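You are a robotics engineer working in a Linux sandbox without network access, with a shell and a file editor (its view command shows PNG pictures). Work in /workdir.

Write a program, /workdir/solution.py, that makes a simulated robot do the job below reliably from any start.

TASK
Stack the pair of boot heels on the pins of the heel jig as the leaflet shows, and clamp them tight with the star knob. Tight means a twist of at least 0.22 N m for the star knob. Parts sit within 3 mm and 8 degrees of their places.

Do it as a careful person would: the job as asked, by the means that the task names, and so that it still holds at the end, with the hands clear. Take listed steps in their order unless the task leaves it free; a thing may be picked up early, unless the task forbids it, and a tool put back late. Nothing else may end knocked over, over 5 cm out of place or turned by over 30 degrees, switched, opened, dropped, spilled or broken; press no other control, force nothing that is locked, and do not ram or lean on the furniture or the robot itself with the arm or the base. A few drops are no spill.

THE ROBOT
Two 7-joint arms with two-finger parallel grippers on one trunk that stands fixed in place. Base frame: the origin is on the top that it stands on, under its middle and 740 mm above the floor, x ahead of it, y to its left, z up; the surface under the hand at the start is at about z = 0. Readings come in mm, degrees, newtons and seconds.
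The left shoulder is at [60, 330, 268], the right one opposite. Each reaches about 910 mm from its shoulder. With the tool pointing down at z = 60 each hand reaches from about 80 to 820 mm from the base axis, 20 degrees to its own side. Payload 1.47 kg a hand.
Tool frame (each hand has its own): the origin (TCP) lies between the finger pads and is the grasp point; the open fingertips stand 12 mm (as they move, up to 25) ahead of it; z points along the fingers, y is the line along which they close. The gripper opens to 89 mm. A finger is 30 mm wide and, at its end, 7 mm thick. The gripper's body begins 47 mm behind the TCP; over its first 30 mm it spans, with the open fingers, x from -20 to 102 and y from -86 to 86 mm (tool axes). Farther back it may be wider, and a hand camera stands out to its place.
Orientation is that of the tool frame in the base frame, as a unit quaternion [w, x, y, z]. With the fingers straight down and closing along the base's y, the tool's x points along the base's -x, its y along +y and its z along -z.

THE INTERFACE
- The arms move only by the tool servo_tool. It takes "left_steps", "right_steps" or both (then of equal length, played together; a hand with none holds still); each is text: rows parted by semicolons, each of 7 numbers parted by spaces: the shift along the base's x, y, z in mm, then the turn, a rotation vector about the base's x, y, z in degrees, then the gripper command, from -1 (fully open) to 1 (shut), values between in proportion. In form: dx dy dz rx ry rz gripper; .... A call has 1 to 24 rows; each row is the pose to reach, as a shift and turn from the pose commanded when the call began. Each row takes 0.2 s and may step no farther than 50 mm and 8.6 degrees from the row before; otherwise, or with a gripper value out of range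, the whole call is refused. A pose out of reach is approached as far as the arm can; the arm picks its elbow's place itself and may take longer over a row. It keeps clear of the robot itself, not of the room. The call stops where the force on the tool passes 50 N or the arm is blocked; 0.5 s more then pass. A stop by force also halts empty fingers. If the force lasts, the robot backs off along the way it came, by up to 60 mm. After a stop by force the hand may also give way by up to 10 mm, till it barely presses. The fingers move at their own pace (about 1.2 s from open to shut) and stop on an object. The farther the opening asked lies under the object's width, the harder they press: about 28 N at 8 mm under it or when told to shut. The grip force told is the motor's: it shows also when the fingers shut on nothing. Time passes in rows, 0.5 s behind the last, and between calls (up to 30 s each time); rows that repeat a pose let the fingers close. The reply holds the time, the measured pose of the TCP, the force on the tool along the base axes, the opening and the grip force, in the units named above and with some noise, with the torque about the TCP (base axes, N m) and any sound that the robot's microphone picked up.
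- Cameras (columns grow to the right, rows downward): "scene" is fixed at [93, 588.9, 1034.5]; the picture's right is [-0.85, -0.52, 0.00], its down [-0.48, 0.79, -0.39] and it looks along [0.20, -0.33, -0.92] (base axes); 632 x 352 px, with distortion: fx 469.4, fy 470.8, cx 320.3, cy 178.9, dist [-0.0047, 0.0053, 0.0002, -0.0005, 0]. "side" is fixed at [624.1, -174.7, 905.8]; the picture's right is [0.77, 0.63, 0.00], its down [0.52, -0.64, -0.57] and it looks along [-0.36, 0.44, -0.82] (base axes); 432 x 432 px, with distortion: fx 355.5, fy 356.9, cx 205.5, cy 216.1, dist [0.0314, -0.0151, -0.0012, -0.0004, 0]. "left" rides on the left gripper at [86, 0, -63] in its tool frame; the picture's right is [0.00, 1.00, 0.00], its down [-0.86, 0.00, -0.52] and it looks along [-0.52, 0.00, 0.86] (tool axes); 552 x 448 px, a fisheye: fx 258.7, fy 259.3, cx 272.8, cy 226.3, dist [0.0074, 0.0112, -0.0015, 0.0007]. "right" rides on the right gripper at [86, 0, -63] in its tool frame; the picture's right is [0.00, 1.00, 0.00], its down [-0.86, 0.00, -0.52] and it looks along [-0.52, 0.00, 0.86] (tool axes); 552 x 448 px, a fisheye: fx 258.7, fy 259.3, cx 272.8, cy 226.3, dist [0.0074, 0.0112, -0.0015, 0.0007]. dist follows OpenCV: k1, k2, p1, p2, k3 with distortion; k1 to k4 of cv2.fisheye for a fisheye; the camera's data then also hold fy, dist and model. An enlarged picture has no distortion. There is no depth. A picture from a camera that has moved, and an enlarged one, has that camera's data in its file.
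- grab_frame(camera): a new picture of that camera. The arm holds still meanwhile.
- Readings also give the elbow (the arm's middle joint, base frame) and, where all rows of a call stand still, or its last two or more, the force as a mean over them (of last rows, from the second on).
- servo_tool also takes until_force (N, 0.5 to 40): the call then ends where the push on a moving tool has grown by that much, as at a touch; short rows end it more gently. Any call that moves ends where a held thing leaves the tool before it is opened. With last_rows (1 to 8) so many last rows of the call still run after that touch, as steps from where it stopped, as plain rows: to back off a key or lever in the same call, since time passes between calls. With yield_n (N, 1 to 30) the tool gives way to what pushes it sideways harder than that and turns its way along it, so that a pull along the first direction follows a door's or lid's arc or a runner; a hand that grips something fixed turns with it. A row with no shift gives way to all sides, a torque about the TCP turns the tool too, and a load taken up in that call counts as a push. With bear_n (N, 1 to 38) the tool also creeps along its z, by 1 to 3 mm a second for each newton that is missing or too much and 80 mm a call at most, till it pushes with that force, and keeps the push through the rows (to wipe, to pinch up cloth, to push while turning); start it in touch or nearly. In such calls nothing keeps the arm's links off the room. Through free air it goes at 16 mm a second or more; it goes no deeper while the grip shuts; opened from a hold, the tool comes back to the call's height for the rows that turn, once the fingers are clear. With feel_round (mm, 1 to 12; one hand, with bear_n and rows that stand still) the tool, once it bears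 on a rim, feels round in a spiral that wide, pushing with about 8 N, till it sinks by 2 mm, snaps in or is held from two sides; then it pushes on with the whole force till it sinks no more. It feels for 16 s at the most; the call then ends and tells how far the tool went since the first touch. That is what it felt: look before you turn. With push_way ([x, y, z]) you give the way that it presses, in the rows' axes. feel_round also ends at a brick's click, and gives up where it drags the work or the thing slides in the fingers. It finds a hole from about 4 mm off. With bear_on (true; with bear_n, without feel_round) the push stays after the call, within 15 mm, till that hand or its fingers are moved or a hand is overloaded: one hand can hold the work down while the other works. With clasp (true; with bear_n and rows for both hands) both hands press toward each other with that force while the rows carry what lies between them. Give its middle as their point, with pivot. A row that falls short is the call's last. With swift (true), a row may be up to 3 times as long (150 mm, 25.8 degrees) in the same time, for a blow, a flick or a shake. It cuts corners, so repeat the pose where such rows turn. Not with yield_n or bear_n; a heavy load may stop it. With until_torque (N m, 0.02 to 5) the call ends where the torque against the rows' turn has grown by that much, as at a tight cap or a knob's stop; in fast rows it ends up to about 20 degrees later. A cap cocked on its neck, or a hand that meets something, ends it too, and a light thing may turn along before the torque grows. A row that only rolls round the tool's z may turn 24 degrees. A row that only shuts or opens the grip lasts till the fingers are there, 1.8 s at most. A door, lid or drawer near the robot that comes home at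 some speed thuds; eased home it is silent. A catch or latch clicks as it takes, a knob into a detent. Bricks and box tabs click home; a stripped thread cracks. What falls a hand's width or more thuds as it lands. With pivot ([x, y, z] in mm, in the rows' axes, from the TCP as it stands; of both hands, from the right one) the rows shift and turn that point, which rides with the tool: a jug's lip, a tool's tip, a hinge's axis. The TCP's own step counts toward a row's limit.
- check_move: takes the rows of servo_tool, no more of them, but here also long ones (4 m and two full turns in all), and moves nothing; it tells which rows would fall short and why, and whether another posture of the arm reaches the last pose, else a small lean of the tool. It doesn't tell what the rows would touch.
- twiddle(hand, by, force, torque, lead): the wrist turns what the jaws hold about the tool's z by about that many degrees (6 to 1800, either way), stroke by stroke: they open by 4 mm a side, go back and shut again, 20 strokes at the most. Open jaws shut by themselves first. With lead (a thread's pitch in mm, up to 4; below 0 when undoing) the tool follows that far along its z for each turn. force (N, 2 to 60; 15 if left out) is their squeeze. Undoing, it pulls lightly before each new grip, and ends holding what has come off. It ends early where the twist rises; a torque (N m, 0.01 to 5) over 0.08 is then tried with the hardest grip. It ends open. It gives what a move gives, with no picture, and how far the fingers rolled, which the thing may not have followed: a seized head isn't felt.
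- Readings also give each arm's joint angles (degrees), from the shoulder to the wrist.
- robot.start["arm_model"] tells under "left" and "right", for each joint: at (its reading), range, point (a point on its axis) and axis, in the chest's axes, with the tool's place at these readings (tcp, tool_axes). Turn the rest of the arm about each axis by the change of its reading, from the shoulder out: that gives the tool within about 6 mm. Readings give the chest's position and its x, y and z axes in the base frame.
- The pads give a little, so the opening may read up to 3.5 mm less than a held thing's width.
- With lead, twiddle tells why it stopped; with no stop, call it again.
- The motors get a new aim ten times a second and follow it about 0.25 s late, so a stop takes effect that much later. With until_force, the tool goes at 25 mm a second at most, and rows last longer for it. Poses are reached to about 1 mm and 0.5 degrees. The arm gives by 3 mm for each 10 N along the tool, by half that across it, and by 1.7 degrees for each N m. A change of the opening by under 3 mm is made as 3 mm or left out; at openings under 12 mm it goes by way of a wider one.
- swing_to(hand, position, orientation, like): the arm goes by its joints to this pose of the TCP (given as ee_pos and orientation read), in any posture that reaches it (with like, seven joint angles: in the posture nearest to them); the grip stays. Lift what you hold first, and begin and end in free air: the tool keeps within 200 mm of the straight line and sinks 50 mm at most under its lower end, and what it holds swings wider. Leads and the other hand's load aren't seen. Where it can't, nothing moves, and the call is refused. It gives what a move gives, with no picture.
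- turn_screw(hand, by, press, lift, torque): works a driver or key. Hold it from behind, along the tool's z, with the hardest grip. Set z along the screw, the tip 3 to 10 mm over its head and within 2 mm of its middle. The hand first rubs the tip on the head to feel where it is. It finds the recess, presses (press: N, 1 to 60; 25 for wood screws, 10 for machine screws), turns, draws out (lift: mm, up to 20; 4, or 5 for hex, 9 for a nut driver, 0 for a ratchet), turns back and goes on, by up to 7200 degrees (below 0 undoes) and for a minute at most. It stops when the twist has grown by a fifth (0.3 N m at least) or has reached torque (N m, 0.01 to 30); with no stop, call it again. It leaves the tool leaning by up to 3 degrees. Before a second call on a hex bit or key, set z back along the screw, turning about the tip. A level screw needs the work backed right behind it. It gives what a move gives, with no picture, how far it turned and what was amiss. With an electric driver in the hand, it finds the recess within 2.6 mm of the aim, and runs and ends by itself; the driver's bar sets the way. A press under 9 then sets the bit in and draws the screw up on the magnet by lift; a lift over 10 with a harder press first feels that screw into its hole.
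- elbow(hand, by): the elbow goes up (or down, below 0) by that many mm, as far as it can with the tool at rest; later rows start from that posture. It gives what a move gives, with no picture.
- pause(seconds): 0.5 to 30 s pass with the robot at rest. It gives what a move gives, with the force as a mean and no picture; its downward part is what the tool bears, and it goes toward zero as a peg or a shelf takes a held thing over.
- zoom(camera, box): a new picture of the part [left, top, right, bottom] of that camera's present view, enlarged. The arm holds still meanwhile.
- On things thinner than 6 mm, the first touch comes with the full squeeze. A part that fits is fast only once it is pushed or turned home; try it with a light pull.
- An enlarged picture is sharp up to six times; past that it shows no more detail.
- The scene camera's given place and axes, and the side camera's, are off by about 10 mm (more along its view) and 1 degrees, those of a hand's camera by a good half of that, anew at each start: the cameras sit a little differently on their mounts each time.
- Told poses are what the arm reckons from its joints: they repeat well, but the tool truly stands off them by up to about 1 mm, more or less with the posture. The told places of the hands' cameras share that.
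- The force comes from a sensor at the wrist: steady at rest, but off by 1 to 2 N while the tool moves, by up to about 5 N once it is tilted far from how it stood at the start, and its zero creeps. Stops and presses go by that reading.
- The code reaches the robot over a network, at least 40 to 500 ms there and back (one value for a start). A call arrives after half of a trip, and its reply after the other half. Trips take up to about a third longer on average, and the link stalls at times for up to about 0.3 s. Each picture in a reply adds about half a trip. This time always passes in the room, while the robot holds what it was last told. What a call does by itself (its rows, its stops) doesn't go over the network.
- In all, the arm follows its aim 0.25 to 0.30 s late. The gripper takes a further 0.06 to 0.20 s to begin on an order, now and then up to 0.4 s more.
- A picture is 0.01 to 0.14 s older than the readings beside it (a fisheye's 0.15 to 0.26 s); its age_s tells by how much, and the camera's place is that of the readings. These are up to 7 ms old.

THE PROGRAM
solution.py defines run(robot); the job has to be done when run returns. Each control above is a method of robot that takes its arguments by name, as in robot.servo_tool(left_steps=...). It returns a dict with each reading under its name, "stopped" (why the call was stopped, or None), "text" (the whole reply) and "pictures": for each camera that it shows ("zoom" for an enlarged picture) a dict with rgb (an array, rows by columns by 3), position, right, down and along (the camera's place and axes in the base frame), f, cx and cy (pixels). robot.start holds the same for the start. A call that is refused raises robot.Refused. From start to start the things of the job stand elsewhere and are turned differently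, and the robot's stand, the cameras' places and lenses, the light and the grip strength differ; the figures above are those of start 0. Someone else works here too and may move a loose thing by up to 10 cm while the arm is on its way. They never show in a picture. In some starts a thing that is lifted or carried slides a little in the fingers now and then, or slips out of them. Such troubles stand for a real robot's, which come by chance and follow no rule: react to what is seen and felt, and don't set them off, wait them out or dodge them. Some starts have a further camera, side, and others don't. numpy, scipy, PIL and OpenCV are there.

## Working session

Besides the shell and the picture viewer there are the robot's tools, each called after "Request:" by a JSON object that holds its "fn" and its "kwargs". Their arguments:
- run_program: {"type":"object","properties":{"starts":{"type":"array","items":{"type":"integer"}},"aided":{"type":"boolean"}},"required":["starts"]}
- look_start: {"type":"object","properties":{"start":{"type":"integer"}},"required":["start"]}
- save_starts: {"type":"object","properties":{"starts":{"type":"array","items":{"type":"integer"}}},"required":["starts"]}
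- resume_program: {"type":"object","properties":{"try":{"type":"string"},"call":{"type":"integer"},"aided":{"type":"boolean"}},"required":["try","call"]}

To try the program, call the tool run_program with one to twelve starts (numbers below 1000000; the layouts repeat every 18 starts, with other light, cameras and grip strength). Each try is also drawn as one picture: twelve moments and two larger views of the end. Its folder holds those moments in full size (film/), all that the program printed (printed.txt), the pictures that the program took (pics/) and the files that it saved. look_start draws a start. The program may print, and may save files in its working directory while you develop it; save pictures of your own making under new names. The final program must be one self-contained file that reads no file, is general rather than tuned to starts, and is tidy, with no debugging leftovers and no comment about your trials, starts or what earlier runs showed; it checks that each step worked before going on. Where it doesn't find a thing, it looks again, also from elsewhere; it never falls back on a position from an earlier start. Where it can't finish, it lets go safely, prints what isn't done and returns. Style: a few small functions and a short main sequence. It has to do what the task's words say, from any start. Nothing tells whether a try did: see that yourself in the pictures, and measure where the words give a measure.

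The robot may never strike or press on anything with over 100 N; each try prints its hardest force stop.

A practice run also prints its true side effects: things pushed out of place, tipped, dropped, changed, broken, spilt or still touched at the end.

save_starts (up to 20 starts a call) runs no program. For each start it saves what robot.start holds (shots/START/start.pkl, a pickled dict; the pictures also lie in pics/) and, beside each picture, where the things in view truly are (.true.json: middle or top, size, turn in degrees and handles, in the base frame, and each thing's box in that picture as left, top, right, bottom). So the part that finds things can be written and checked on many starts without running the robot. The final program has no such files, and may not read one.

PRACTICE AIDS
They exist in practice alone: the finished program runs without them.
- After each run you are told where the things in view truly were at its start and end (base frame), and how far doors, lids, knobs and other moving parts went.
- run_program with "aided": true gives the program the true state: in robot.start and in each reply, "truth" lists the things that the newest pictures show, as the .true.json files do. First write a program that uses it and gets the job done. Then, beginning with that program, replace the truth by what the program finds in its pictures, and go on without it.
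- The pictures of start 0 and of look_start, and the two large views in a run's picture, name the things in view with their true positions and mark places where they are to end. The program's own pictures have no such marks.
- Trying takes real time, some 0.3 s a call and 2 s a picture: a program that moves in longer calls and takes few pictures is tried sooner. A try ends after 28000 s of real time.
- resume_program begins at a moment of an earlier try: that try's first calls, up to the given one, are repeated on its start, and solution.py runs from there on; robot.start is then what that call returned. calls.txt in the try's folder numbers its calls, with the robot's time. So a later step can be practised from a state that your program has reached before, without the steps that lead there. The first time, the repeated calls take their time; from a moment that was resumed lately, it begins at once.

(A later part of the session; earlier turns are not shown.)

```bash
cd /workdir; cmp solution.py final_v57.py && echo same; wc -l solution.py; ls runs | tail -20; echo; cat runs/058_start132/printed.txt; echo ------; cat runs/058_start135/printed.txt; ls runs/058_start132 runs/058_start132/pics | head -100
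```

```text
same
1089 solution.py
055_start119
056_start119
057_start120
057_start121
057_start122
057_start123
057_start124
057_start125
057_start126
057_start127
057_start128
057_start129
057_start130
057_start131
058_start132
058_start133
058_start134
058_start135
058_start136
058_start137

Looking again: the pale leather lift does not show between the fingers.
Looking again: the pale leather lift does not show between the fingers.
Looking again: the pale leather lift does not show between the fingers.
Both heels are stacked and clamped tight.
------
Looking again: the brass spacer is not where it was seen.
Looking again: the right arm stopped: stopped in row 6 (right hand): the held thing left the tool; the commanded pose is now the measured one.
Both heels are stacked and clamped tight.
runs/058_start132:
calls.txt
film
film.png
pics
printed.txt
solution.py

runs/058_start132/pics:
000_left.json
000_left.png
000_right.json
000_right.png
000_scene.json
000_scene.png
000_side.json
000_side.png
004_right.json
004_right.png
006_right.json
006_right.png
009_right.json
009_right.png
011_right.json
011_right.png
013_right.json
013_right.png
016_right.json
016_right.png
018_right.json
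018_right.png
022_zoom.json
022_zoom.png
025_zoom.json
025_zoom.png
029_zoom.json
029_zoom.png
032_zoom.json
032_zoom.png
036_zoom.json
036_zoom.png
042_zoom.json
042_zoom.png
047_zoom.json
047_zoom.png
057_zoom.json
057_zoom.png
061_zoom.json
061_zoom.png
071_zoom.json
071_zoom.png
077_zoom.json
077_zoom.png
082_zoom.json
082_zoom.png
090_zoom.json
090_zoom.png
094_zoom.json
094_zoom.png
101_zoom.json
101_zoom.png
107_zoom.json
107_zoom.png
112_zoom.json
112_zoom.png
120_zoom.json
120_zoom.png
123_zoom.json
123_zoom.png
133_zoom.json
133_zoom.png
139_zoom.json
139_zoom.png
144_zoom.json
144_zoom.png
156_zoom.json
156_zoom.png
159_zoom.json
159_zoom.png
169_zoom.json
169_zoom.png
175_zoom.json
175_zoom.png
179_zoom.json
179_zoom.png
192_zoom.json
192_zoom.png
195_zoom.json
195_zoom.png
205_zoom.json
205_zoom.png
210_zoom.json
210_zoom.png
215_zoom.json
215_zoom.png
222_zoom.json
222_zoom.png
226_zoom.json
226_zoom.png
236_zoom.json
```

```bash
cd /workdir; sed -n 1,400p solution.py
```

```text
"""Stack two boot heels on the heel jig and clamp them with the star knob.

Lengths are in mm, angles in degrees. A pose is a 4 x 4 matrix in the base frame.
A part's own frame lies in the middle of its underside.
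"""
from collections import namedtuple
from contextlib import suppress
from dataclasses import dataclass
from itertools import combinations, product

import cv2
import numpy as np
from scipy import fft
from scipy.ndimage import gaussian_filter1d, maximum_filter
from scipy.optimize import least_squares
from scipy.spatial.transform import Rotation


class Trouble(Exception):
    """A step went wrong."""


class Missing(Trouble):
    """A thing shows nowhere, so that trying again is of no use."""


# ---------------------------------------------------------------- poses

def turn(rotation_vector):
    return Rotation.from_rotvec(rotation_vector, degrees=True).as_matrix()


def turn_between(a, b):
    """The rotation vector, in base axes, that takes pose a's axes to pose b's."""
    return Rotation.from_matrix(b[:3, :3] @ a[:3, :3].T).as_rotvec(degrees=True)


def frame(position, axes):
    pose = np.eye(4)
    pose[:3, :3], pose[:3, 3] = axes, position
    return pose


def at(x=0.0, y=0.0, z=0.0, yaw=0.0, pitch=0.0):
    return frame([x, y, z], turn([0, 0, yaw]) @ turn([0, pitch, 0]))


def pointing_down(x, y, z, heading, tilt=0.0):
    """A pose of the tool. The hand's camera stands out towards the heading, and a tilt leans it that way."""
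    return at(x, y, z, heading, tilt) @ np.diag([1.0, -1, -1, 1])


def nudged(pose, step):
    """The pose after a shift and a turn (six numbers) along its own axes."""
    return pose @ frame(step[:3], turn(step[3:6]))


def at_height(pose, z):
    return at(z=z - pose[2, 3]) @ pose


def levelled(pose, z):
    return at(pose[0, 3], pose[1, 3], z, yaw_of(pose))


def carry(pose, points):
    return np.asarray(points, float) @ pose[:3, :3].T + pose[:3, 3]


def yaw_of(pose):
    return np.degrees(np.arctan2(pose[1, 0], pose[0, 0]))


def lean_of(pose):
    return np.degrees(np.arccos(min(1.0, abs(pose[2, 2]))))


def has_fallen(pose):
    return pose[2, 2] < 0.75


def apart(a, b):
    """The level distance between two poses."""
    return np.linalg.norm(a[:2, 3] - b[:2, 3])


def wrap(angle, period=360.0):
    return (angle + period / 2) % period - period / 2


# ---------------------------------------------------------------- shapes

def contour(corners, spacing=1.5):
    """Evenly spaced points round a polygon, with their outward normals (rows: x, y, nx, ny)."""
    corners = np.vstack([corners, corners[:1]])
    sides = np.diff(corners, axis=0)
    lengths = np.linalg.norm(sides, axis=1)
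    run = np.r_[0, np.cumsum(lengths)]
    along = np.arange(spacing / 2, run[-1], spacing)
    k = np.searchsorted(run, along) - 1
    way = sides[k] / lengths[k, None]
    return np.c_[corners[k] + way * (along - run[k])[:, None], way[:, 1], -way[:, 0]]


def arc(x, y, radius, start=0, end=357, count=120):
    angle = np.radians(np.linspace(start, end, count))
    return np.c_[x + radius * np.cos(angle), y + radius * np.sin(angle)]


def heel_rim(half):
    """A heel's outline: round at the back, its straight breast towards +x."""
    breast = [[29, 1 - half], [31, 3 - half], [31, half - 3], [29, half - 1]]
    return contour(np.vstack([arc(-3, 0, half, 90, 270), breast]))


def bores(*circles):
    return np.vstack([np.zeros((0, 4))] + [contour(arc(*c), 1.0) for c in circles])


TILTS = (0, 6, 12, 17, 21, 26)
Grip = namedtuple("Grip", "width x heading tilts", defaults=(0, 0, TILTS))    # x: where along the part it is taken


@dataclass(frozen=True, eq=False)
class Part:
    name: str
    rim: np.ndarray       # the outline of its top face
    holes: np.ndarray
    height: float
    wall: float           # how far its side reaches down from the top face
    rest: float           # the height of its underside where it is laid out
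    symmetry: float       # it looks the same after this turn
    colour: tuple         # ranges of log(red / green), log(green / blue) and log(light) against the table
    grips: tuple = ()     # the first is the usual one; the others serve where it has no room
    grip_z: float = 0.0   # how far down the fingers reach
    give: float = 0.0     # the share of its width by which a grip may narrow it
    grain: float = 2.0    # how finely the table is searched for it


def lift(name, half, height, colour, give=0.0):
    """A layer of the heel. It is taken close to its breast, where the fingers pass the jig's stud."""
    return Part(name, heel_rim(half), bores((-14, 0, 2.9), (14, 0, 2.9)), height, height, 21, 360, colour,
                (Grip(2 * half - 1, 22.5), Grip(half + 33, 14 - half / 2, 90)), grip_z=-4, give=give)


ANY, GREY = (-9, 9), (-0.13, 0.13)
DARK = (GREY, GREY, (-9, -0.55))
LIFTS = (lift("rubber top piece", 26.5, 7, DARK, give=0.05),
         lift("dark leather lift", 27.0, 6, ((0.26, 0.6), (0.05, 0.5), (-9, -0.1))),
         lift("pale leather lift", 27.5, 6, ((0.06, 0.26), (0.18, 0.55), (-0.6, 9))),
         lift("fibre seat lift", 28.0, 6, ((0.6, 1.6), (-0.1, 0.5), ANY)))
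PLATE = Part("press plate", contour(np.array([[78, -26], [78, 26], [-78, 26], [-78, -26]]), 2.5),
             bores((0, 0, 4.8), *[(x, y, 3.6) for x in (-43, 43) for y in (-14, 14)]),
             8, 8, 14, 180, ((-1, -0.12), (-1, -0.12), ANY), tuple(Grip(52, x) for x in (0, -60, 60)), grip_z=-6)
SPACER = Part("brass spacer", contour(arc(0, 0, 12), 1.0), bores((0, 0, 4.5)),
              10, 10, 0, 30, ((-0.1, 0.45), (0.2, 2), ANY), (Grip(24, tilts=(*TILTS, -50)),), grip_z=1)
KNOB = Part("star knob", contour(arc(0, 0, 20.3 + 2.7 * np.cos(np.radians(np.arange(120) * 18))), 1.0),
            bores(), 27, 12.7, 0, 60, (GREY, GREY, ANY), (Grip(40.5),), grip_z=7)
HUB = Part("star knob's hub", contour(arc(0, 0, 10), 1.0), bores((0, 0, 4)), 14.3, 14.3, 0, 30, KNOB.colour)

Fall = namedtuple("Fall", "look leans")    # a fallen part's rough look from any side, and the leans at which it rests
FALLS = {KNOB: Fall(Part("dark lump", contour(arc(0, 0, 19)), bores(), 15, 0, 0, 15, DARK, grain=4), (54, 90, 180)),
         SPACER: Fall(Part("brass lump", contour(arc(0, 0, 10)), bores(), 12, 0, 0, 15, SPACER.colour), (90,))}

HEEL_Y = {"right": -43.0, "left": 43.0}
JIG_TOP, PIN_TOP, SPACER_TOP, STUD_TOP = 12.0, 43.0, 55.0, 67.5
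LEAD_IN, PITCH = 6.0, 1.25    # the knob slips this far onto the stud before its thread begins
TIGHT = 0.42                  # N m: the twist aimed at; well over the 0.22 asked for, as its reading is noisy
PRINT = Part("printed heel outline", heel_rim(29.45), bores(), 0, 0, JIG_TOP, 360, (GREY, GREY, ANY))
JIG = Part("heel jig", np.vstack([PRINT.rim + [0, y, 0, 0] for y in HEEL_Y.values()]), bores(),
           0, 0, JIG_TOP, 360, (GREY, GREY, (-0.6, 9)))


# ---------------------------------------------------------------- seeing

Sighting = namedtuple("Sighting", "score pose view")


def best_first(sightings):
    return sorted(sightings, key=lambda sighting: -sighting.score)


class View:
    """A picture and the camera that took it. mount corrects the camera's told place."""

    def __init__(self, picture, mount=np.zeros(6), tool=None, opening=None):
        self.lens, self.mount, self.tool, self.opening = picture, mount, tool, opening
        self.told = frame(picture["position"], np.c_[picture["right"], picture["down"], picture["along"]])
        self.image = np.log(picture["rgb"].astype(np.float32) + 6)

    @property
    def eye(self):
        return nudged(self.told, self.mount)[:3, 3]

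    def pixels(self, points, mount=None):
        camera, lens = nudged(self.told, self.mount if mount is None else mount), self.lens
        local = (points - camera[:3, 3]) @ camera[:3, :3]
        ray = local[..., :2] / np.maximum(local[..., 2:], 1e-3)
        r = np.linalg.norm(ray, axis=-1, keepdims=True) + 1e-9
        if lens.get("model") == "fisheye":
            angle = np.arctan(r)
            ray = ray * angle * np.polyval([*lens["dist"][::-1], 1], angle ** 2) / r
        elif "dist" in lens:
            ray = ray * np.polyval([*lens["dist"][1::-1], 1], np.minimum(r, 1.2) ** 2)
        return ray * [lens["f"], lens.get("fy", lens["f"])] + [lens["cx"] - 0.5, lens["cy"] - 0.5]

    def shows(self, points):
        """Which points lie in the picture and clear of the fingers."""
        pixel = self.pixels(points)
        inside = ((pixel > 3) & (pixel < np.array(self.image.shape[1::-1]) - 4)).all(-1)
        if self.lens.get("model") == "fisheye":
            inside &= np.linalg.norm(pixel - [self.lens["cx"], self.lens["cy"]], axis=-1) < 1.05 * self.lens["f"]
        if self.tool is not None:
            covered = np.zeros(self.image.shape[:2], np.uint8)
            for box in finger_boxes(self.opening, margin=1.0):
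                corners = self.pixels(carry(self.tool, box)).clip(-9999, 9999)
                cv2.fillConvexPoly(covered, cv2.convexHull(corners.round().astype(np.int32)), 1)
            inside &= sample(covered, pixel) == 0
        return inside


def fingertip(opening):
    """How far the fingertips stand ahead of the TCP; they swing on links."""
    return np.sqrt(54 ** 2 - (opening / 2 - 9.5) ** 2) - 28.8


def finger_boxes(opening, margin):
    """The corners of each finger's pad and knuckle in the tool frame."""
    tip, face = fingertip(opening), opening / 2
    spans = [((face - margin, face + 9 + margin), (tip - 45, tip + margin)),
             ((face + 3, face + 15 + margin), (tip - 45, tip - 7)),
             ((face - 3, face + 45), (tip - 75, tip - 40))]
    return [[[x, sign * y, z] for x in (-15 - margin, 15 + margin) for y in ys for z in zs]
            for sign in (-1, 1) for ys, zs in spans]


def sample(image, pixels):
    grid = pixels.reshape(-1, pixels.shape[-2], 2).astype(np.float32)
    values = cv2.remap(image, grid, None, cv2.INTER_LINEAR, borderMode=cv2.BORDER_REPLICATE)
    return values.reshape(pixels.shape[:-1] + image.shape[2:])


def edge_field(image, blur):
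    """The edges' directions as doubled angles, of length near one where an edge is clear."""
    smooth = cv2.GaussianBlur(image, (0, 0), 0.8)
    gx, gy = (cv2.Sobel(smooth, cv2.CV_32F, *order, scale=1 / 8) for order in ((1, 0), (0, 1)))
    field = np.dstack([(gx * gx - gy * gy).mean(2), (2 * gx * gy).mean(2), (gx * gx + gy * gy).mean(2)])
    field = field[..., :2] / (field[..., 2:] + 0.025 ** 2)
    return cv2.GaussianBlur(field, (0, 0), blur)


def doubled(normals):
    x, y = normals[..., 0], normals[..., 1]
    return np.stack([x * x - y * y, 2 * x * y], -1)


def colour_of(logs):
    return np.concatenate([-np.diff(logs, axis=-1), logs.mean(-1, keepdims=True)], -1)


def table_colour(view):
    """The commonest colour among the picture's lighter pixels."""
    colours = colour_of(view.image[::4, ::4].reshape(-1, 3))
    colours = colours[colours[:, 2] > np.percentile(colours[:, 2], 35)]
    grey = np.median(colours, 0)
    for width in (0.12, 0.08, 0.05):
        grey = np.median(colours[np.linalg.norm(colours[:, :2] - grey[:2], axis=1) < width], 0)
    return grey


def ring(part, pose, margin, z):
    """Points that run round the part, at a margin outside its rim and at height z on it."""
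    return carry(pose, np.c_[part.rim[:, :2] + margin * part.rim[:, 2:], np.full(len(part.rim), z)])


def stands_out(view, part, pose):
    """Whether the part's top differs from what lies round it, as the inside of a printed outline does not."""
    inside, outside = (sample(view.image, view.pixels(ring(part, pose, side, part.height))) for side in (-2.5, 2.5))
    return np.percentile(np.linalg.norm(inside - outside, axis=1), 35) > 0.2


def has_colour(view, part, pose, grey):
    """Whether most of the part's top face has its colour."""
    inside = np.hstack([ring(part, pose, margin, part.height) for margin in (-3, -5.5)]).reshape(-1, 3)
    colours = colour_of(sample(view.image, view.pixels(inside)))
    sectors = np.array([np.median(sector, 0) for sector in np.array_split(colours - grey, 6)])
    low, high = np.array(part.colour).T
    return ((low < sectors) & (sectors < high)).all(1).sum() >= 4


def spot(view, part, area):
    """Where the part's shape and colour show, lying flat in area (x0, y0, x1, y1)."""
    z, cell = part.rest, part.grain
    xs, ys = np.arange(area[0], area[2], cell), np.arange(area[1], area[3], cell)
    ground = np.dstack([*np.meshgrid(xs, ys), np.full((len(ys), len(xs)), z + part.height)])
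    field = edge_field(sample(view.image, view.pixels(ground)), 0.7) * view.shows(ground)[..., None]
    radius = np.linalg.norm(part.rim[:, :2], axis=1).max() / cell
    size = [fft.next_fast_len(n + int(radius) + 2) for n in field.shape[:2]]
    spectrum = fft.fft2((field @ [1, 1j]).astype(np.complex64), size)
    yaws, scores = np.arange(0, part.symmetry, min(15, 90 / radius)), []
    edges = np.vstack([part.rim, part.holes, part.holes]) if part is SPACER else part.rim
    for yaw in yaws:
        axes = turn([0, 0, yaw])[:2, :2]
        cells = (edges[:, :2] @ axes.T / cell).round().astype(int)
        kernel = np.zeros(size, np.complex64)
        np.add.at(kernel, (cells[:, 1], cells[:, 0]), doubled(edges[:, 2:] @ axes.T) @ [1, 1j] / len(cells))
        scores.append(fft.ifft2(spectrum * fft.fft2(kernel).conj()).real[:len(ys), :len(xs)].copy())
    best, which, grey = np.max(scores, 0), np.argmax(scores, 0), table_colour(view)
    peaks = np.argwhere((best == maximum_filter(best, int(min(radius, 30 / cell)))) & (best > 0.35))
    found = [Sighting(best[r, c], at(xs[c], ys[r], z, yaws[which[r, c]]), view) for r, c in peaks]
    return best_first(s for s in found if has_colour(view, part, s.pose, grey))


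def visible_edges(view, pieces, pose):
    """Points and directions, in the pose's frame, along the edges of pieces (part, offset) that show."""
    points, ways, printed = [], [], []
    for part, offset in pieces:
        eye = carry(np.linalg.inv(pose @ offset), view.eye)
        near, far = sorted((part.height, part.height - part.wall), key=lambda z: abs(eye[2] - z))
        facing = ((eye[:2] - part.rim[:, :2]) * part.rim[:, 2:]).sum(1) * part.wall > 1.5 * abs(eye[2] - near)
        for curve, z in ((part.rim, near), (part.holes, near), (part.rim[facing], far)):
            points.append(carry(offset, np.c_[curve[:, :2], np.full(len(curve), z)]))
            ways.append(np.c_[-curve[:, 3], curve[:, 2], np.zeros(len(curve))] @ offset[:3, :3].T)
            printed += [part.wall == 0] * len(curve)
    points, ways = np.vstack(points), np.vstack(ways)
    keep = view.shows(carry(pose, points))
    if keep.sum() < 20:
        raise Trouble(f"the {pieces[0][0].name} is out of view")
    return points[keep], ways[keep], np.array(printed)[keep]


def project_edges(view, pose, points, ways):
    """The edge points' pixels, their normals in the picture, and the pixels to a millimetre."""
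    pixel = view.pixels(carry(pose, points))
    way = view.pixels(carry(pose, points + 0.1 * ways)) - pixel
    normal = way[:, ::-1] * [1, -1] / (np.linalg.norm(way, axis=1, keepdims=True) + 1e-9)
    return pixel, normal, 10 * np.percentile(np.linalg.norm(way, axis=1), 80)


def match_edges(view, pieces, pose, reach):
    """For each edge point, the pixel of the clearest edge (or printed line) within reach of it."""
    points, ways, printed = visible_edges(view, pieces, pose)
    pixel, normal, scale = project_edges(view, pose, points, ways)
    span = reach * scale + 1
    steps = np.arange(-span - 5, span + 5, 0.5)
    across = pixel[:, None] + steps[:, None] * normal[:, None]
    along = (normal[:, ::-1] * [1, -1])[:, None]
    profile = np.mean([sample(view.image, across + k * along) for k in (-2, -1, 0, 1, 2)], 0)
    width = max(1.6, 0.6 * scale)
    strength = np.where(printed[:, None], gaussian_filter1d(profile.mean(2), width, order=2) * width,
                        np.linalg.norm(gaussian_filter1d(profile, 2.4, axis=1, order=1), axis=2))
    peak = np.where(abs(steps) <= span, strength * np.exp(-0.5 * (steps / span) ** 2), -1).argmax(1)
    before, top, after = (strength[np.arange(len(peak)), peak + k] for k in (-1, 0, 1))
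    offset = steps[peak] + 0.25 * (after - before) / np.maximum(2 * top - before - after, 1e-6)
    clear = (top >= before) & (top >= after) & (top > 0.004)
    return points, pixel + (offset * clear)[:, None] * normal, normal * (clear / scale)[:, None]


def misfit(view, pose, match, mount=None):
    points, pixel, normal = match
    return ((view.pixels(carry(pose, points), mount) - pixel) * normal).sum(1)


def fit(view, pieces, pose, doubt):
    """Draw the pieces onto the picture's edges; the score is the share of the edges that were met.

    doubt: how far each of the pose's six numbers may be off, then by what share length and width may."""
    def posed(step):
        return nudged(pose, step * doubt) @ np.diag([*(1 + step * doubt)[6:], 1, 1])

    step, doubt = np.zeros(8), np.r_[doubt, 0, 0][:8]
    for reach in (2.5, 1.5, 1.0, 0.6):
        match = match_edges(view, pieces, posed(step), reach)
        step = least_squares(lambda s: np.r_[misfit(view, posed(s), match), 0.15 * s], step,
                             loss=robust(len(match[0]), reach / 4), max_nfev=12).x
    match = match_edges(view, pieces, posed(step), 1.5)
    met = (abs(misfit(view, posed(step), match)) < 0.4) & match[2].any(1)
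    eye = carry(np.linalg.inv(posed(step)), view.eye) - [0, 0, pieces[0][0].height]
    edge_on = abs(eye[2]) < 0.2 * np.linalg.norm(eye)    # any straight line would suit such a pose
    return Sighting(0.0 if edge_on else met.mean(), nudged(pose, step * doubt), view)


def grid(x, y, z, z_step=6.0):
    """Shifts of up to x, y and z either way."""
    spans = (np.arange(-(far // step), far // step + 1) * step for far, step in ((x, 1.5), (y, 1.5), (z, z_step)))
    return np.reshape(np.meshgrid(*spans), (3, -1)).T


def locate(view, pieces, poses, shifts, doubt):
    """Try each of the poses with each of the shifts, and fit the pieces at the few that suit the edges best."""
    shrink = min(1.0, 1.5 / project_edges(view, poses[0], *visible_edges(view, pieces, poses[0])[:2])[2])
    field = edge_field(cv2.resize(view.image, None, fx=shrink, fy=shrink, interpolation=cv2.INTER_AREA), 1.0)
    ranked = []
    for pose in poses:
        points, ways, _ = (column[::2] for column in visible_edges(view, pieces, pose))
        normals = doubled(project_edges(view, pose, points, ways)[1])
        pixels = view.pixels(carry(pose, points) + shifts[:, None])
        scores = (sample(field, (pixels + 0.5) * shrink - 0.5) * normals).mean((1, 2))
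        ranked.append(Sighting(scores.max(), at(*shifts[scores.argmax()]) @ pose, view))
    return best_first(fit(view, pieces, s.pose, doubt) for s in best_first(ranked)[:2 + len(poses) // 20])[0]
```

```bash
cd /workdir; sed -n 400,760p solution.py
```

```text
    return best_first(fit(view, pieces, s.pose, doubt) for s in best_first(ranked)[:2 + len(poses) // 20])[0]


def robust(count, width):
    """A loss that forgives outliers among the first count residuals and is square for the rest."""
    def loss(z):
        soft = np.where(np.arange(len(z)) < count, 1 / width ** 2, 1e-9)
        u = 1 + z * soft
        return np.array([np.log1p(z * soft) / soft, 1 / u, -soft / u ** 2])
    return loss


def alone(part):
    return [(part, np.eye(4))]


# ---------------------------------------------------------------- moving

FULL_OPENING = 88.9
CRUISE = 118.0    # the TCP's height on the way: what it holds then clears the stud
WRIST, CAMERA = [0, 0, -247], [[108, -25, -64], [108, 25, -64]]    # in the tool's frame; the camera's outer corners


def gap(a, b):
    """How far two poses of the tool differ; a degree counts as 2 mm."""
    return max(np.linalg.norm(a[:3, 3] - b[:3, 3]), 2 * np.linalg.norm(turn_between(a, b)))


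class Hand:
    """An arm with its gripper and its camera."""

    def __init__(self, robot, side):
        self.robot, self.side = robot, side
        self.shoulder = np.add(robot.start["arm_model"][side]["point"][0], robot.start["chest position"])
        self.other = None           # the robot's other hand
        self.mount = np.zeros(6)    # the camera's error, found by calibrate
        self.jig = None             # the jig's pose as this arm reckons it
        self.fence = np.inf         # beyond this x stands the leaflet: there the hand only goes to and fro
        self.grip = -1.0
        self.source = None          # the tool's pose where it took what it holds
        self.read(robot.start)
        self.first_view = View(robot.start["pictures"][side], self.mount, self.pose, self.opening)

    def read(self, reply):
        w, x, y, z = reply[f"{self.side}_orientation"]
        self.pose = frame(reply[f"{self.side}_ee_pos"], Rotation.from_quat([x, y, z, w]).as_matrix())
        self.opening = reply[f"{self.side}_grip_width"]
        self.moment = np.array(reply[f"{self.side}_moment"])
        return reply

    def look(self, points=None):
        """The camera's whole picture, or an enlarged one round the points."""
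        if points is None:
            picture = self.robot.grab_frame(camera=self.side)["pictures"][self.side]
        else:
            self.read(self.robot.pause(seconds=0.5))
            pixels = self.first_view.pixels(carry(self.first_view.tool @ np.linalg.inv(self.pose), points))
            size = np.array(self.first_view.image.shape[1::-1])
            half = np.clip(np.ptp(pixels, axis=0).max() / 2, 46, size.min() / 2 - 1)
            middle = np.clip((pixels.min(0) + pixels.max(0)) / 2, half, size - half)
            box = [int(v) for v in (*(middle - half), *(middle + half))]
            picture = self.robot.zoom(camera=self.side, box=box)["pictures"]["zoom"]
        return View(picture, self.mount, self.pose, self.opening)

    def bearing(self, pose):
        x, y = pose[:2, 3] - self.shoulder[:2]
        return np.degrees(np.arctan2(y, x))

    def radius(self, pose):
        return np.linalg.norm(pose[:2, 3] - self.shoulder[:2])

    def roll(self, pose):
        """How far the wrist's last joint stands from the middle of its range at this pose."""
        return wrap(yaw_of(pose) - self.bearing(pose))

    def kept_within(self, pose, nearest, farthest=np.inf):
        radius = self.radius(pose)
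        return at(*(pose[:2, 3] - self.shoulder[:2]) * (np.clip(radius, nearest, farthest) / radius - 1)) @ pose

    def reaches(self, pose):
        """Whether the arm, neither folded up nor stretched, takes this pose."""
        line = carry(pose, WRIST) - self.shoulder
        along = line @ pose[:3, 2]
        return 150 < np.hypot(along, np.sqrt(line @ line - along ** 2) - 76) < 630 and abs(self.roll(pose)) < 160

    def route(self, start, goal, step=40.0):
        """Poses on the straight way, but round the shoulder, and turning the way that the wrist can."""
        spin = self.roll(goal) - self.roll(start) + self.bearing(goal) - self.bearing(start)
        lean, shift = turn_between(at(yaw=spin) @ start, goal), goal[:3, 3] - start[:3, 3]
        count = int(max(np.linalg.norm(shift) / step, (abs(spin) + np.linalg.norm(lean)) / 7.5)) + 1
        nearest = min(230, self.radius(start), self.radius(goal))
        return [self.kept_within(frame(start[:3, 3] + t * shift, turn(t * lean) @ turn([0, 0, t * spin])
                                       @ start[:3, :3]), nearest) for t in np.arange(1, count + 1) / count]

    def rows(self, poses):
        steps = [(*(pose[:3, 3] - self.pose[:3, 3]), *turn_between(self.pose, pose), self.grip) for pose in poses]
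        return {f"{self.side}_steps": ";".join(" ".join(f"{v:.3f}" for v in step) for step in steps)}

    def play(self, poses, **options):
        """Go through the poses; tells why the arm stopped, if it did."""
        return self.read(self.robot.servo_tool(**self.rows(poses), **options))["stopped"]

    def go(self, goal, within=2.0):
        """Move through free air."""
        for _ in range(4):
            if gap(self.pose, goal) < within:
                return
            poses = self.route(self.pose, goal, step=32)[:22]
            stopped = self.play(poses + poses[-1:])
            if stopped:
                raise Trouble(f"the {self.side} arm stopped: {stopped}")
        if gap(self.pose, goal) > 12:
            raise Trouble(f"the {self.side} arm fell short")

    def feel(self, goal, force):
        """Move slowly till the goal or a touch; tells how much of the way is left."""
        step = max(4, np.linalg.norm(self.pose[:3, 3] - goal[:3, 3]) / 23)
        self.play(self.route(self.pose, goal, step)[:24], until_force=force)
        return np.linalg.norm(self.pose[:3, 3] - goal[:3, 3])

    def set_opening(self, opening):
        self.grip = float(np.clip(1 - 2 * opening / FULL_OPENING, -1, 1))
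        self.play([self.pose] * 2)

    def raised(self, pose):
        """The pose at cruising height: straight above, or aslant where the other arm's column stands close.

        A leaning hand cruises higher, as its fingers dip when it swings upright."""
        extra = 140 * (1 + pose[2, 2])
        return self.other.kept_within(at_height(pose, max(pose[2, 3], CRUISE + extra)), 160 + extra)

    def waypoints(self, goal):
        """Up, back behind the fence, across, and forward to above the goal."""
        up, over = self.raised(self.pose), self.raised(goal)
        return [up, *(at(x=min(0, self.fence - pose[0, 3])) @ pose for pose in (up, over)), over]

    def swing(self, goal, posture):
        """Go by the joints to near this posture; straight moves let the elbow drift out to the walls."""
        x, y, z, w = Rotation.from_matrix(goal[:3, :3]).as_quat().tolist()
        with suppress(self.robot.Refused):
            reply = self.robot.swing_to(hand=self.side, position=goal[:3, 3].tolist(), orientation=[w, x, y, z],
                                        like=[float(angle) for angle in posture])
            if self.read(reply)["stopped"]:
                raise Trouble(f"the {self.side} arm stopped: {reply['stopped']}")

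    def travel(self, goal, posture=None):
        """Go to above the goal; in straight lines if the hand holds something."""
        up, back, across, over = self.waypoints(goal)
        self.go(up)
        self.go(back)
        if self.grip < 1 and gap(self.pose, across) > 30:
            mirror = 1 if self.side == "right" else -1
            elbow_up = [mirror * self.bearing(across) - 12, 0, 12, 130, 0, 60, -mirror * self.roll(across)]
            self.swing(across, posture or elbow_up)
        self.go(across)
        self.go(over)

    def can_get_to(self, goal):
        stops = [self.pose, *self.waypoints(goal), goal @ at(z=-20), goal]
        poses = [pose for a, b in zip(stops, stops[1:]) if gap(a, b) > 2 for pose in self.route(a, b)[::-4][::-1]]
        return "short" not in self.robot.check_move(**self.rows(poses[-24:] or [goal]))["text"]

    def view_from(self, pose, points=None):
        """Take a picture between the wide open fingers, from as near to the pose as the arm gets with ease."""
        self.travel(self.kept_within(pose, 250, 76 + np.sqrt(610 ** 2 - (pose[2, 3] - 21) ** 2)))
        if self.grip > -1:
            self.set_opening(FULL_OPENING)
        return self.look(points)

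    def park(self):
        """Get out of the other arm's way, with the elbow turned in."""
        self.travel(pointing_down(self.shoulder[0] + 300, self.shoulder[1], 520, 0), [-30, -24, 18, 88, 8, 112, 18])


# ---------------------------------------------------------------- finding things

SURVEY = {"right": ((-100, -90), (-330, -90), (-330, 90), (-100, 90), (130, 90), (250, 90, -25), (160, -60)),
          "left": ((330, 90), (400, 10), (330, -50))}    # the hand's y, heading and any tilt for each picture
BENCH_LEFT = 360.0    # so far to the left of the jig the hand keeps clear of the wall


class Bench:
    """The hands, and what is known of the work."""

    def __init__(self, robot):
        self.hands = [Hand(robot, "right"), Hand(robot, "left")]
        self.hands[0].other, self.hands[1].other = self.hands[::-1]
        self.at_work = self.hands[1]
        self.views = {}     # each hand's survey, while it is up to date
        self.surveys = 0
        self.jig = None
        self.placed = []    # (part, its pose in the jig's frame)
        self.homes = {}     # where each kind of part was first taken from
        self.rejected = []  # for the part in hand: where it seemed to lie but did not,
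        self.failed = []    # the tool's poses at which it could not be taken,
        self.mishaps = []   # and those at which something went wrong

    def uppermost(self):
        """What shows on the jig: the plate, or else each heel's top layer or printed outline."""
        tops = {}
        for part, seat in [(PRINT, at(0, y, JIG_TOP)) for y in HEEL_Y.values()] + self.placed:
            if part is PLATE:
                return [(part, seat)]
            tops[round(seat[1, 3])] = (part, seat)
        return list(tops.values())


def take(bench, hand):
    """Make this hand the one at work."""
    if hand is not bench.at_work:
        bench.at_work.park()
        bench.at_work = hand
    if hand.jig is None and bench.jig is not None:
        calibrate(hand, bench.uppermost(), bench.jig)


def survey(bench):
    """Take pictures over the table: with the right hand, then with the left, then anew from other places."""
    if len(bench.views) == 2:
        bench.views.clear()
    hand = bench.hands[len(bench.views)]
    bench.surveys += hand.side == "right"
    x = (380, 330, 280)[bench.surveys % 3]
    poses = [pointing_down(x, y, 290, *turns) for y, *turns in SURVEY[hand.side]
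             if hand.side == "right" or y < bench.jig[1, 3] + BENCH_LEFT]
    if poses:
        take(bench, hand)
    bench.views[hand.side] = [hand.view_from(pose) for pose in poses]


def sightings(views, part):
    return best_first(s for view in views
                      for s in spot(view, part, (-40, view.eye[1] - 400, 680, view.eye[1] + 400))[:6])


def crossing(a, b, part):
    """The part's pose where the lines of sight of two sightings cross, and by how much they miss."""
    eyes = np.array([a.view.eye, b.view.eye])
    rays = np.array([carry(s.pose, [0, 0, part.height]) for s in (a, b)]) - eyes
    ends = eyes + rays * np.linalg.lstsq(np.c_[rays[0], -rays[1]], eyes[1] - eyes[0], rcond=None)[0][:, None]
    x, y, z = ends.mean(0)
    return at(x, y, z - part.height, yaw_of(a.pose)), np.linalg.norm(ends[0] - ends[1])


def candidates(views, part):
    """The places at which two views agree that the part lies, the surest first."""
    agreed = []
    for a, b in combinations(sightings(views, part), 2):
        if (apart(a.pose, b.pose) < 50 and np.linalg.norm(a.view.eye - b.view.eye) > 70
                and abs(wrap(yaw_of(a.pose) - yaw_of(b.pose), part.symmetry)) < 16):
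            pose, miss = crossing(a, b, part)
            if miss < 6 and -14 < pose[2, 3] < 48:
                laid_out = -13 < pose[2, 3] - part.rest < 9
                agreed.append(Sighting((a.score + b.score) / 2 + 0.15 * laid_out, a.pose if laid_out else pose, a.view))
    agreed = best_first(agreed)
    return [s for k, s in enumerate(agreed) if all(apart(s.pose, t.pose) > 20 for t in agreed[:k])]


def extent(pieces, pose, margin):
    """Points round the pieces, to frame a picture."""
    return np.vstack([ring(part, pose @ offset, margin, z) for part, offset in pieces for z in (0, part.height)])


def reconcile(matches, jig):
    """The camera's error and the jig's pose that best suit all the matches (view, its matched edges)."""
    def misfits(v):
        edges = [misfit(view, jig @ at(v[6], v[7], yaw=v[8]), match, v[:6]) for view, match in matches]
        return np.concatenate([*edges, v[:6] * [0.05, 0.05, 0.05, 0.4, 0.4, 0.4]])

    found = least_squares(misfits, np.zeros(9)).x
    found = least_squares(misfits, found, loss=robust(sum(len(match[0]) for _, match in matches), 0.15))
    if np.median(abs(found.fun)) > 0.3:
        raise Trouble("the views of the heel jig do not agree")
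    return found.x[:6], jig @ at(*found.x[6:8], yaw=found.x[8])


def calibrate(hand, pieces, jig):
    """Find the camera's error and the jig's pose together, from views of the jig all round."""
    hand.mount[:] = 0
    matches, unclear = [], 0
    for x, y, z, heading in ((0, 0, 280, 0), (0, -30, 150, 80), (0, 55, 125, 0), (0, -55, 125, 0), (0, 30, 150, -60)):
        view = hand.view_from(jig @ pointing_down(x, y, z, heading), extent(pieces, jig, 25))
        seen = locate(view, pieces, [jig @ at(yaw=yaw) for yaw in (0, -3, 3)], grid(24, 24, 8, 8), (5, 5, 5, 1, 1, 2))
        if seen.score > 0.5:
            matches.append((view, match_edges(view, pieces, seen.pose, 0.6)))
            hand.mount[:], jig = reconcile(matches, jig)
        elif unclear or len(matches) < 2:
            raise Trouble("the heel jig does not show clearly")
        else:
            unclear += 1
    hand.jig = jig


def find_jig(bench):
    hand = bench.hands[0]
    for _ in range(3):
        bench.views.clear()
        with suppress(Trouble):
            survey(bench)
        for sighting in sightings(bench.views.get("right", []), JIG)[:3]:
            with suppress(Trouble):
                calibrate(hand, bench.uppermost(), levelled(sighting.pose, 0))
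                bench.jig = hand.jig
                for each in bench.hands:
                    each.fence = bench.jig[0, 3] + 100
                return
    raise Missing("the heel jig was not found")


def fallen_poses(bench, part, place):
    """Sightings of the part on its side or its back at this place, from close views on four sides."""
    hand = bench.hands[int(bench.hands[0].radius(place) > 560)]
    take(bench, hand)
    x, y = np.minimum(place[:2, 3], bench.jig[:2, 3] + [140, BENCH_LEFT - 100])
    views, found = [], []
    for roll in (-150, -90, 90, 150):
        viewpoint = at(x, y, yaw=hand.bearing(place) + roll) @ pointing_down(30, 0, 130, 0, 15)
        with suppress(Trouble):
            views.append(hand.view_from(viewpoint, extent(alone(KNOB), place, 14)))
    for view, lean in product(views, FALLS[part].leans):
        pieces = alone(part) + alone(HUB) * (part is KNOB and lean >= 90)
        poses = [place @ at(z=13, yaw=way, pitch=lean) @ at(z=-0.55 * part.height, yaw=30) for way in range(0, 360, 12)]
        with suppress(Trouble):
            found.append(locate(view, pieces, poses, grid(15, 15, 12), (4, 4, 4, 6, 6, 6)))
    return best_first(s for s in found if s.score > 0.65 and has_fallen(s.pose))


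def lumps(bench, part, views):
    """Places at or near a mishap where the part may have landed otherwise than flat."""
    if part not in FALLS or not bench.mishaps:
        return []
    near = [s.pose for s in candidates(views, FALLS[part].look) if any(apart(s.pose, m) < 200 for m in bench.mishaps)]
    return near[:3] + [at(*bench.mishaps[-1][:2, 3])]


def find(bench, part, seat):
    """The part's likeliest place. A heel's layers come from the board on that heel's side."""
    taken = [bench.jig @ pose for other, pose in bench.placed if other is part]
    for attempt in range(7):
        if attempt or not bench.views:
            survey(bench)
        views, sure = sum(bench.views.values(), []), attempt < 2
        for seen in candidates(views, part):
            own_side = (seen.pose[1, 3] - bench.jig[1, 3]) * seat[1, 3] >= 0 or seen.pose[2, 3] != part.rest
            if (seen.score > (0.72 if sure else 0.5) and (own_side or not sure)
                    and all(apart(seen.pose, pose) > 15 for pose in taken + bench.rejected)):
                return seen
        for place in lumps(bench, part, views):
            for seen in fallen_poses(bench, part, place):
                return seen
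    raise Missing(f"the {part.name} was not found")


def examine(hand, part, pose, reach):
    """The part's exact pose from an enlarged picture, if it lies within reach of this one, flat or tipped."""
    view, shifts = hand.look(extent(alone(part), pose, reach + 4)), grid(reach, reach, reach)
    seen = locate(view, alone(part), [pose @ at(yaw=yaw) for yaw in (0, -4, 4)], shifts, (3, 3, 4, 3, 3, 3))
    if seen.score < 0.8:
        poses = [levelled(pose, pose[2, 3]) @ at(yaw=way, pitch=lean) @ at(yaw=yaw - way)
                 for lean in (7, 15, 23, 31) for way in range(0, 360, 30) for yaw in (-7, 0, 7)]
        tipped = locate(view, alone(part), poses, shifts, (4, 4, 5, 6, 6, 6))
```

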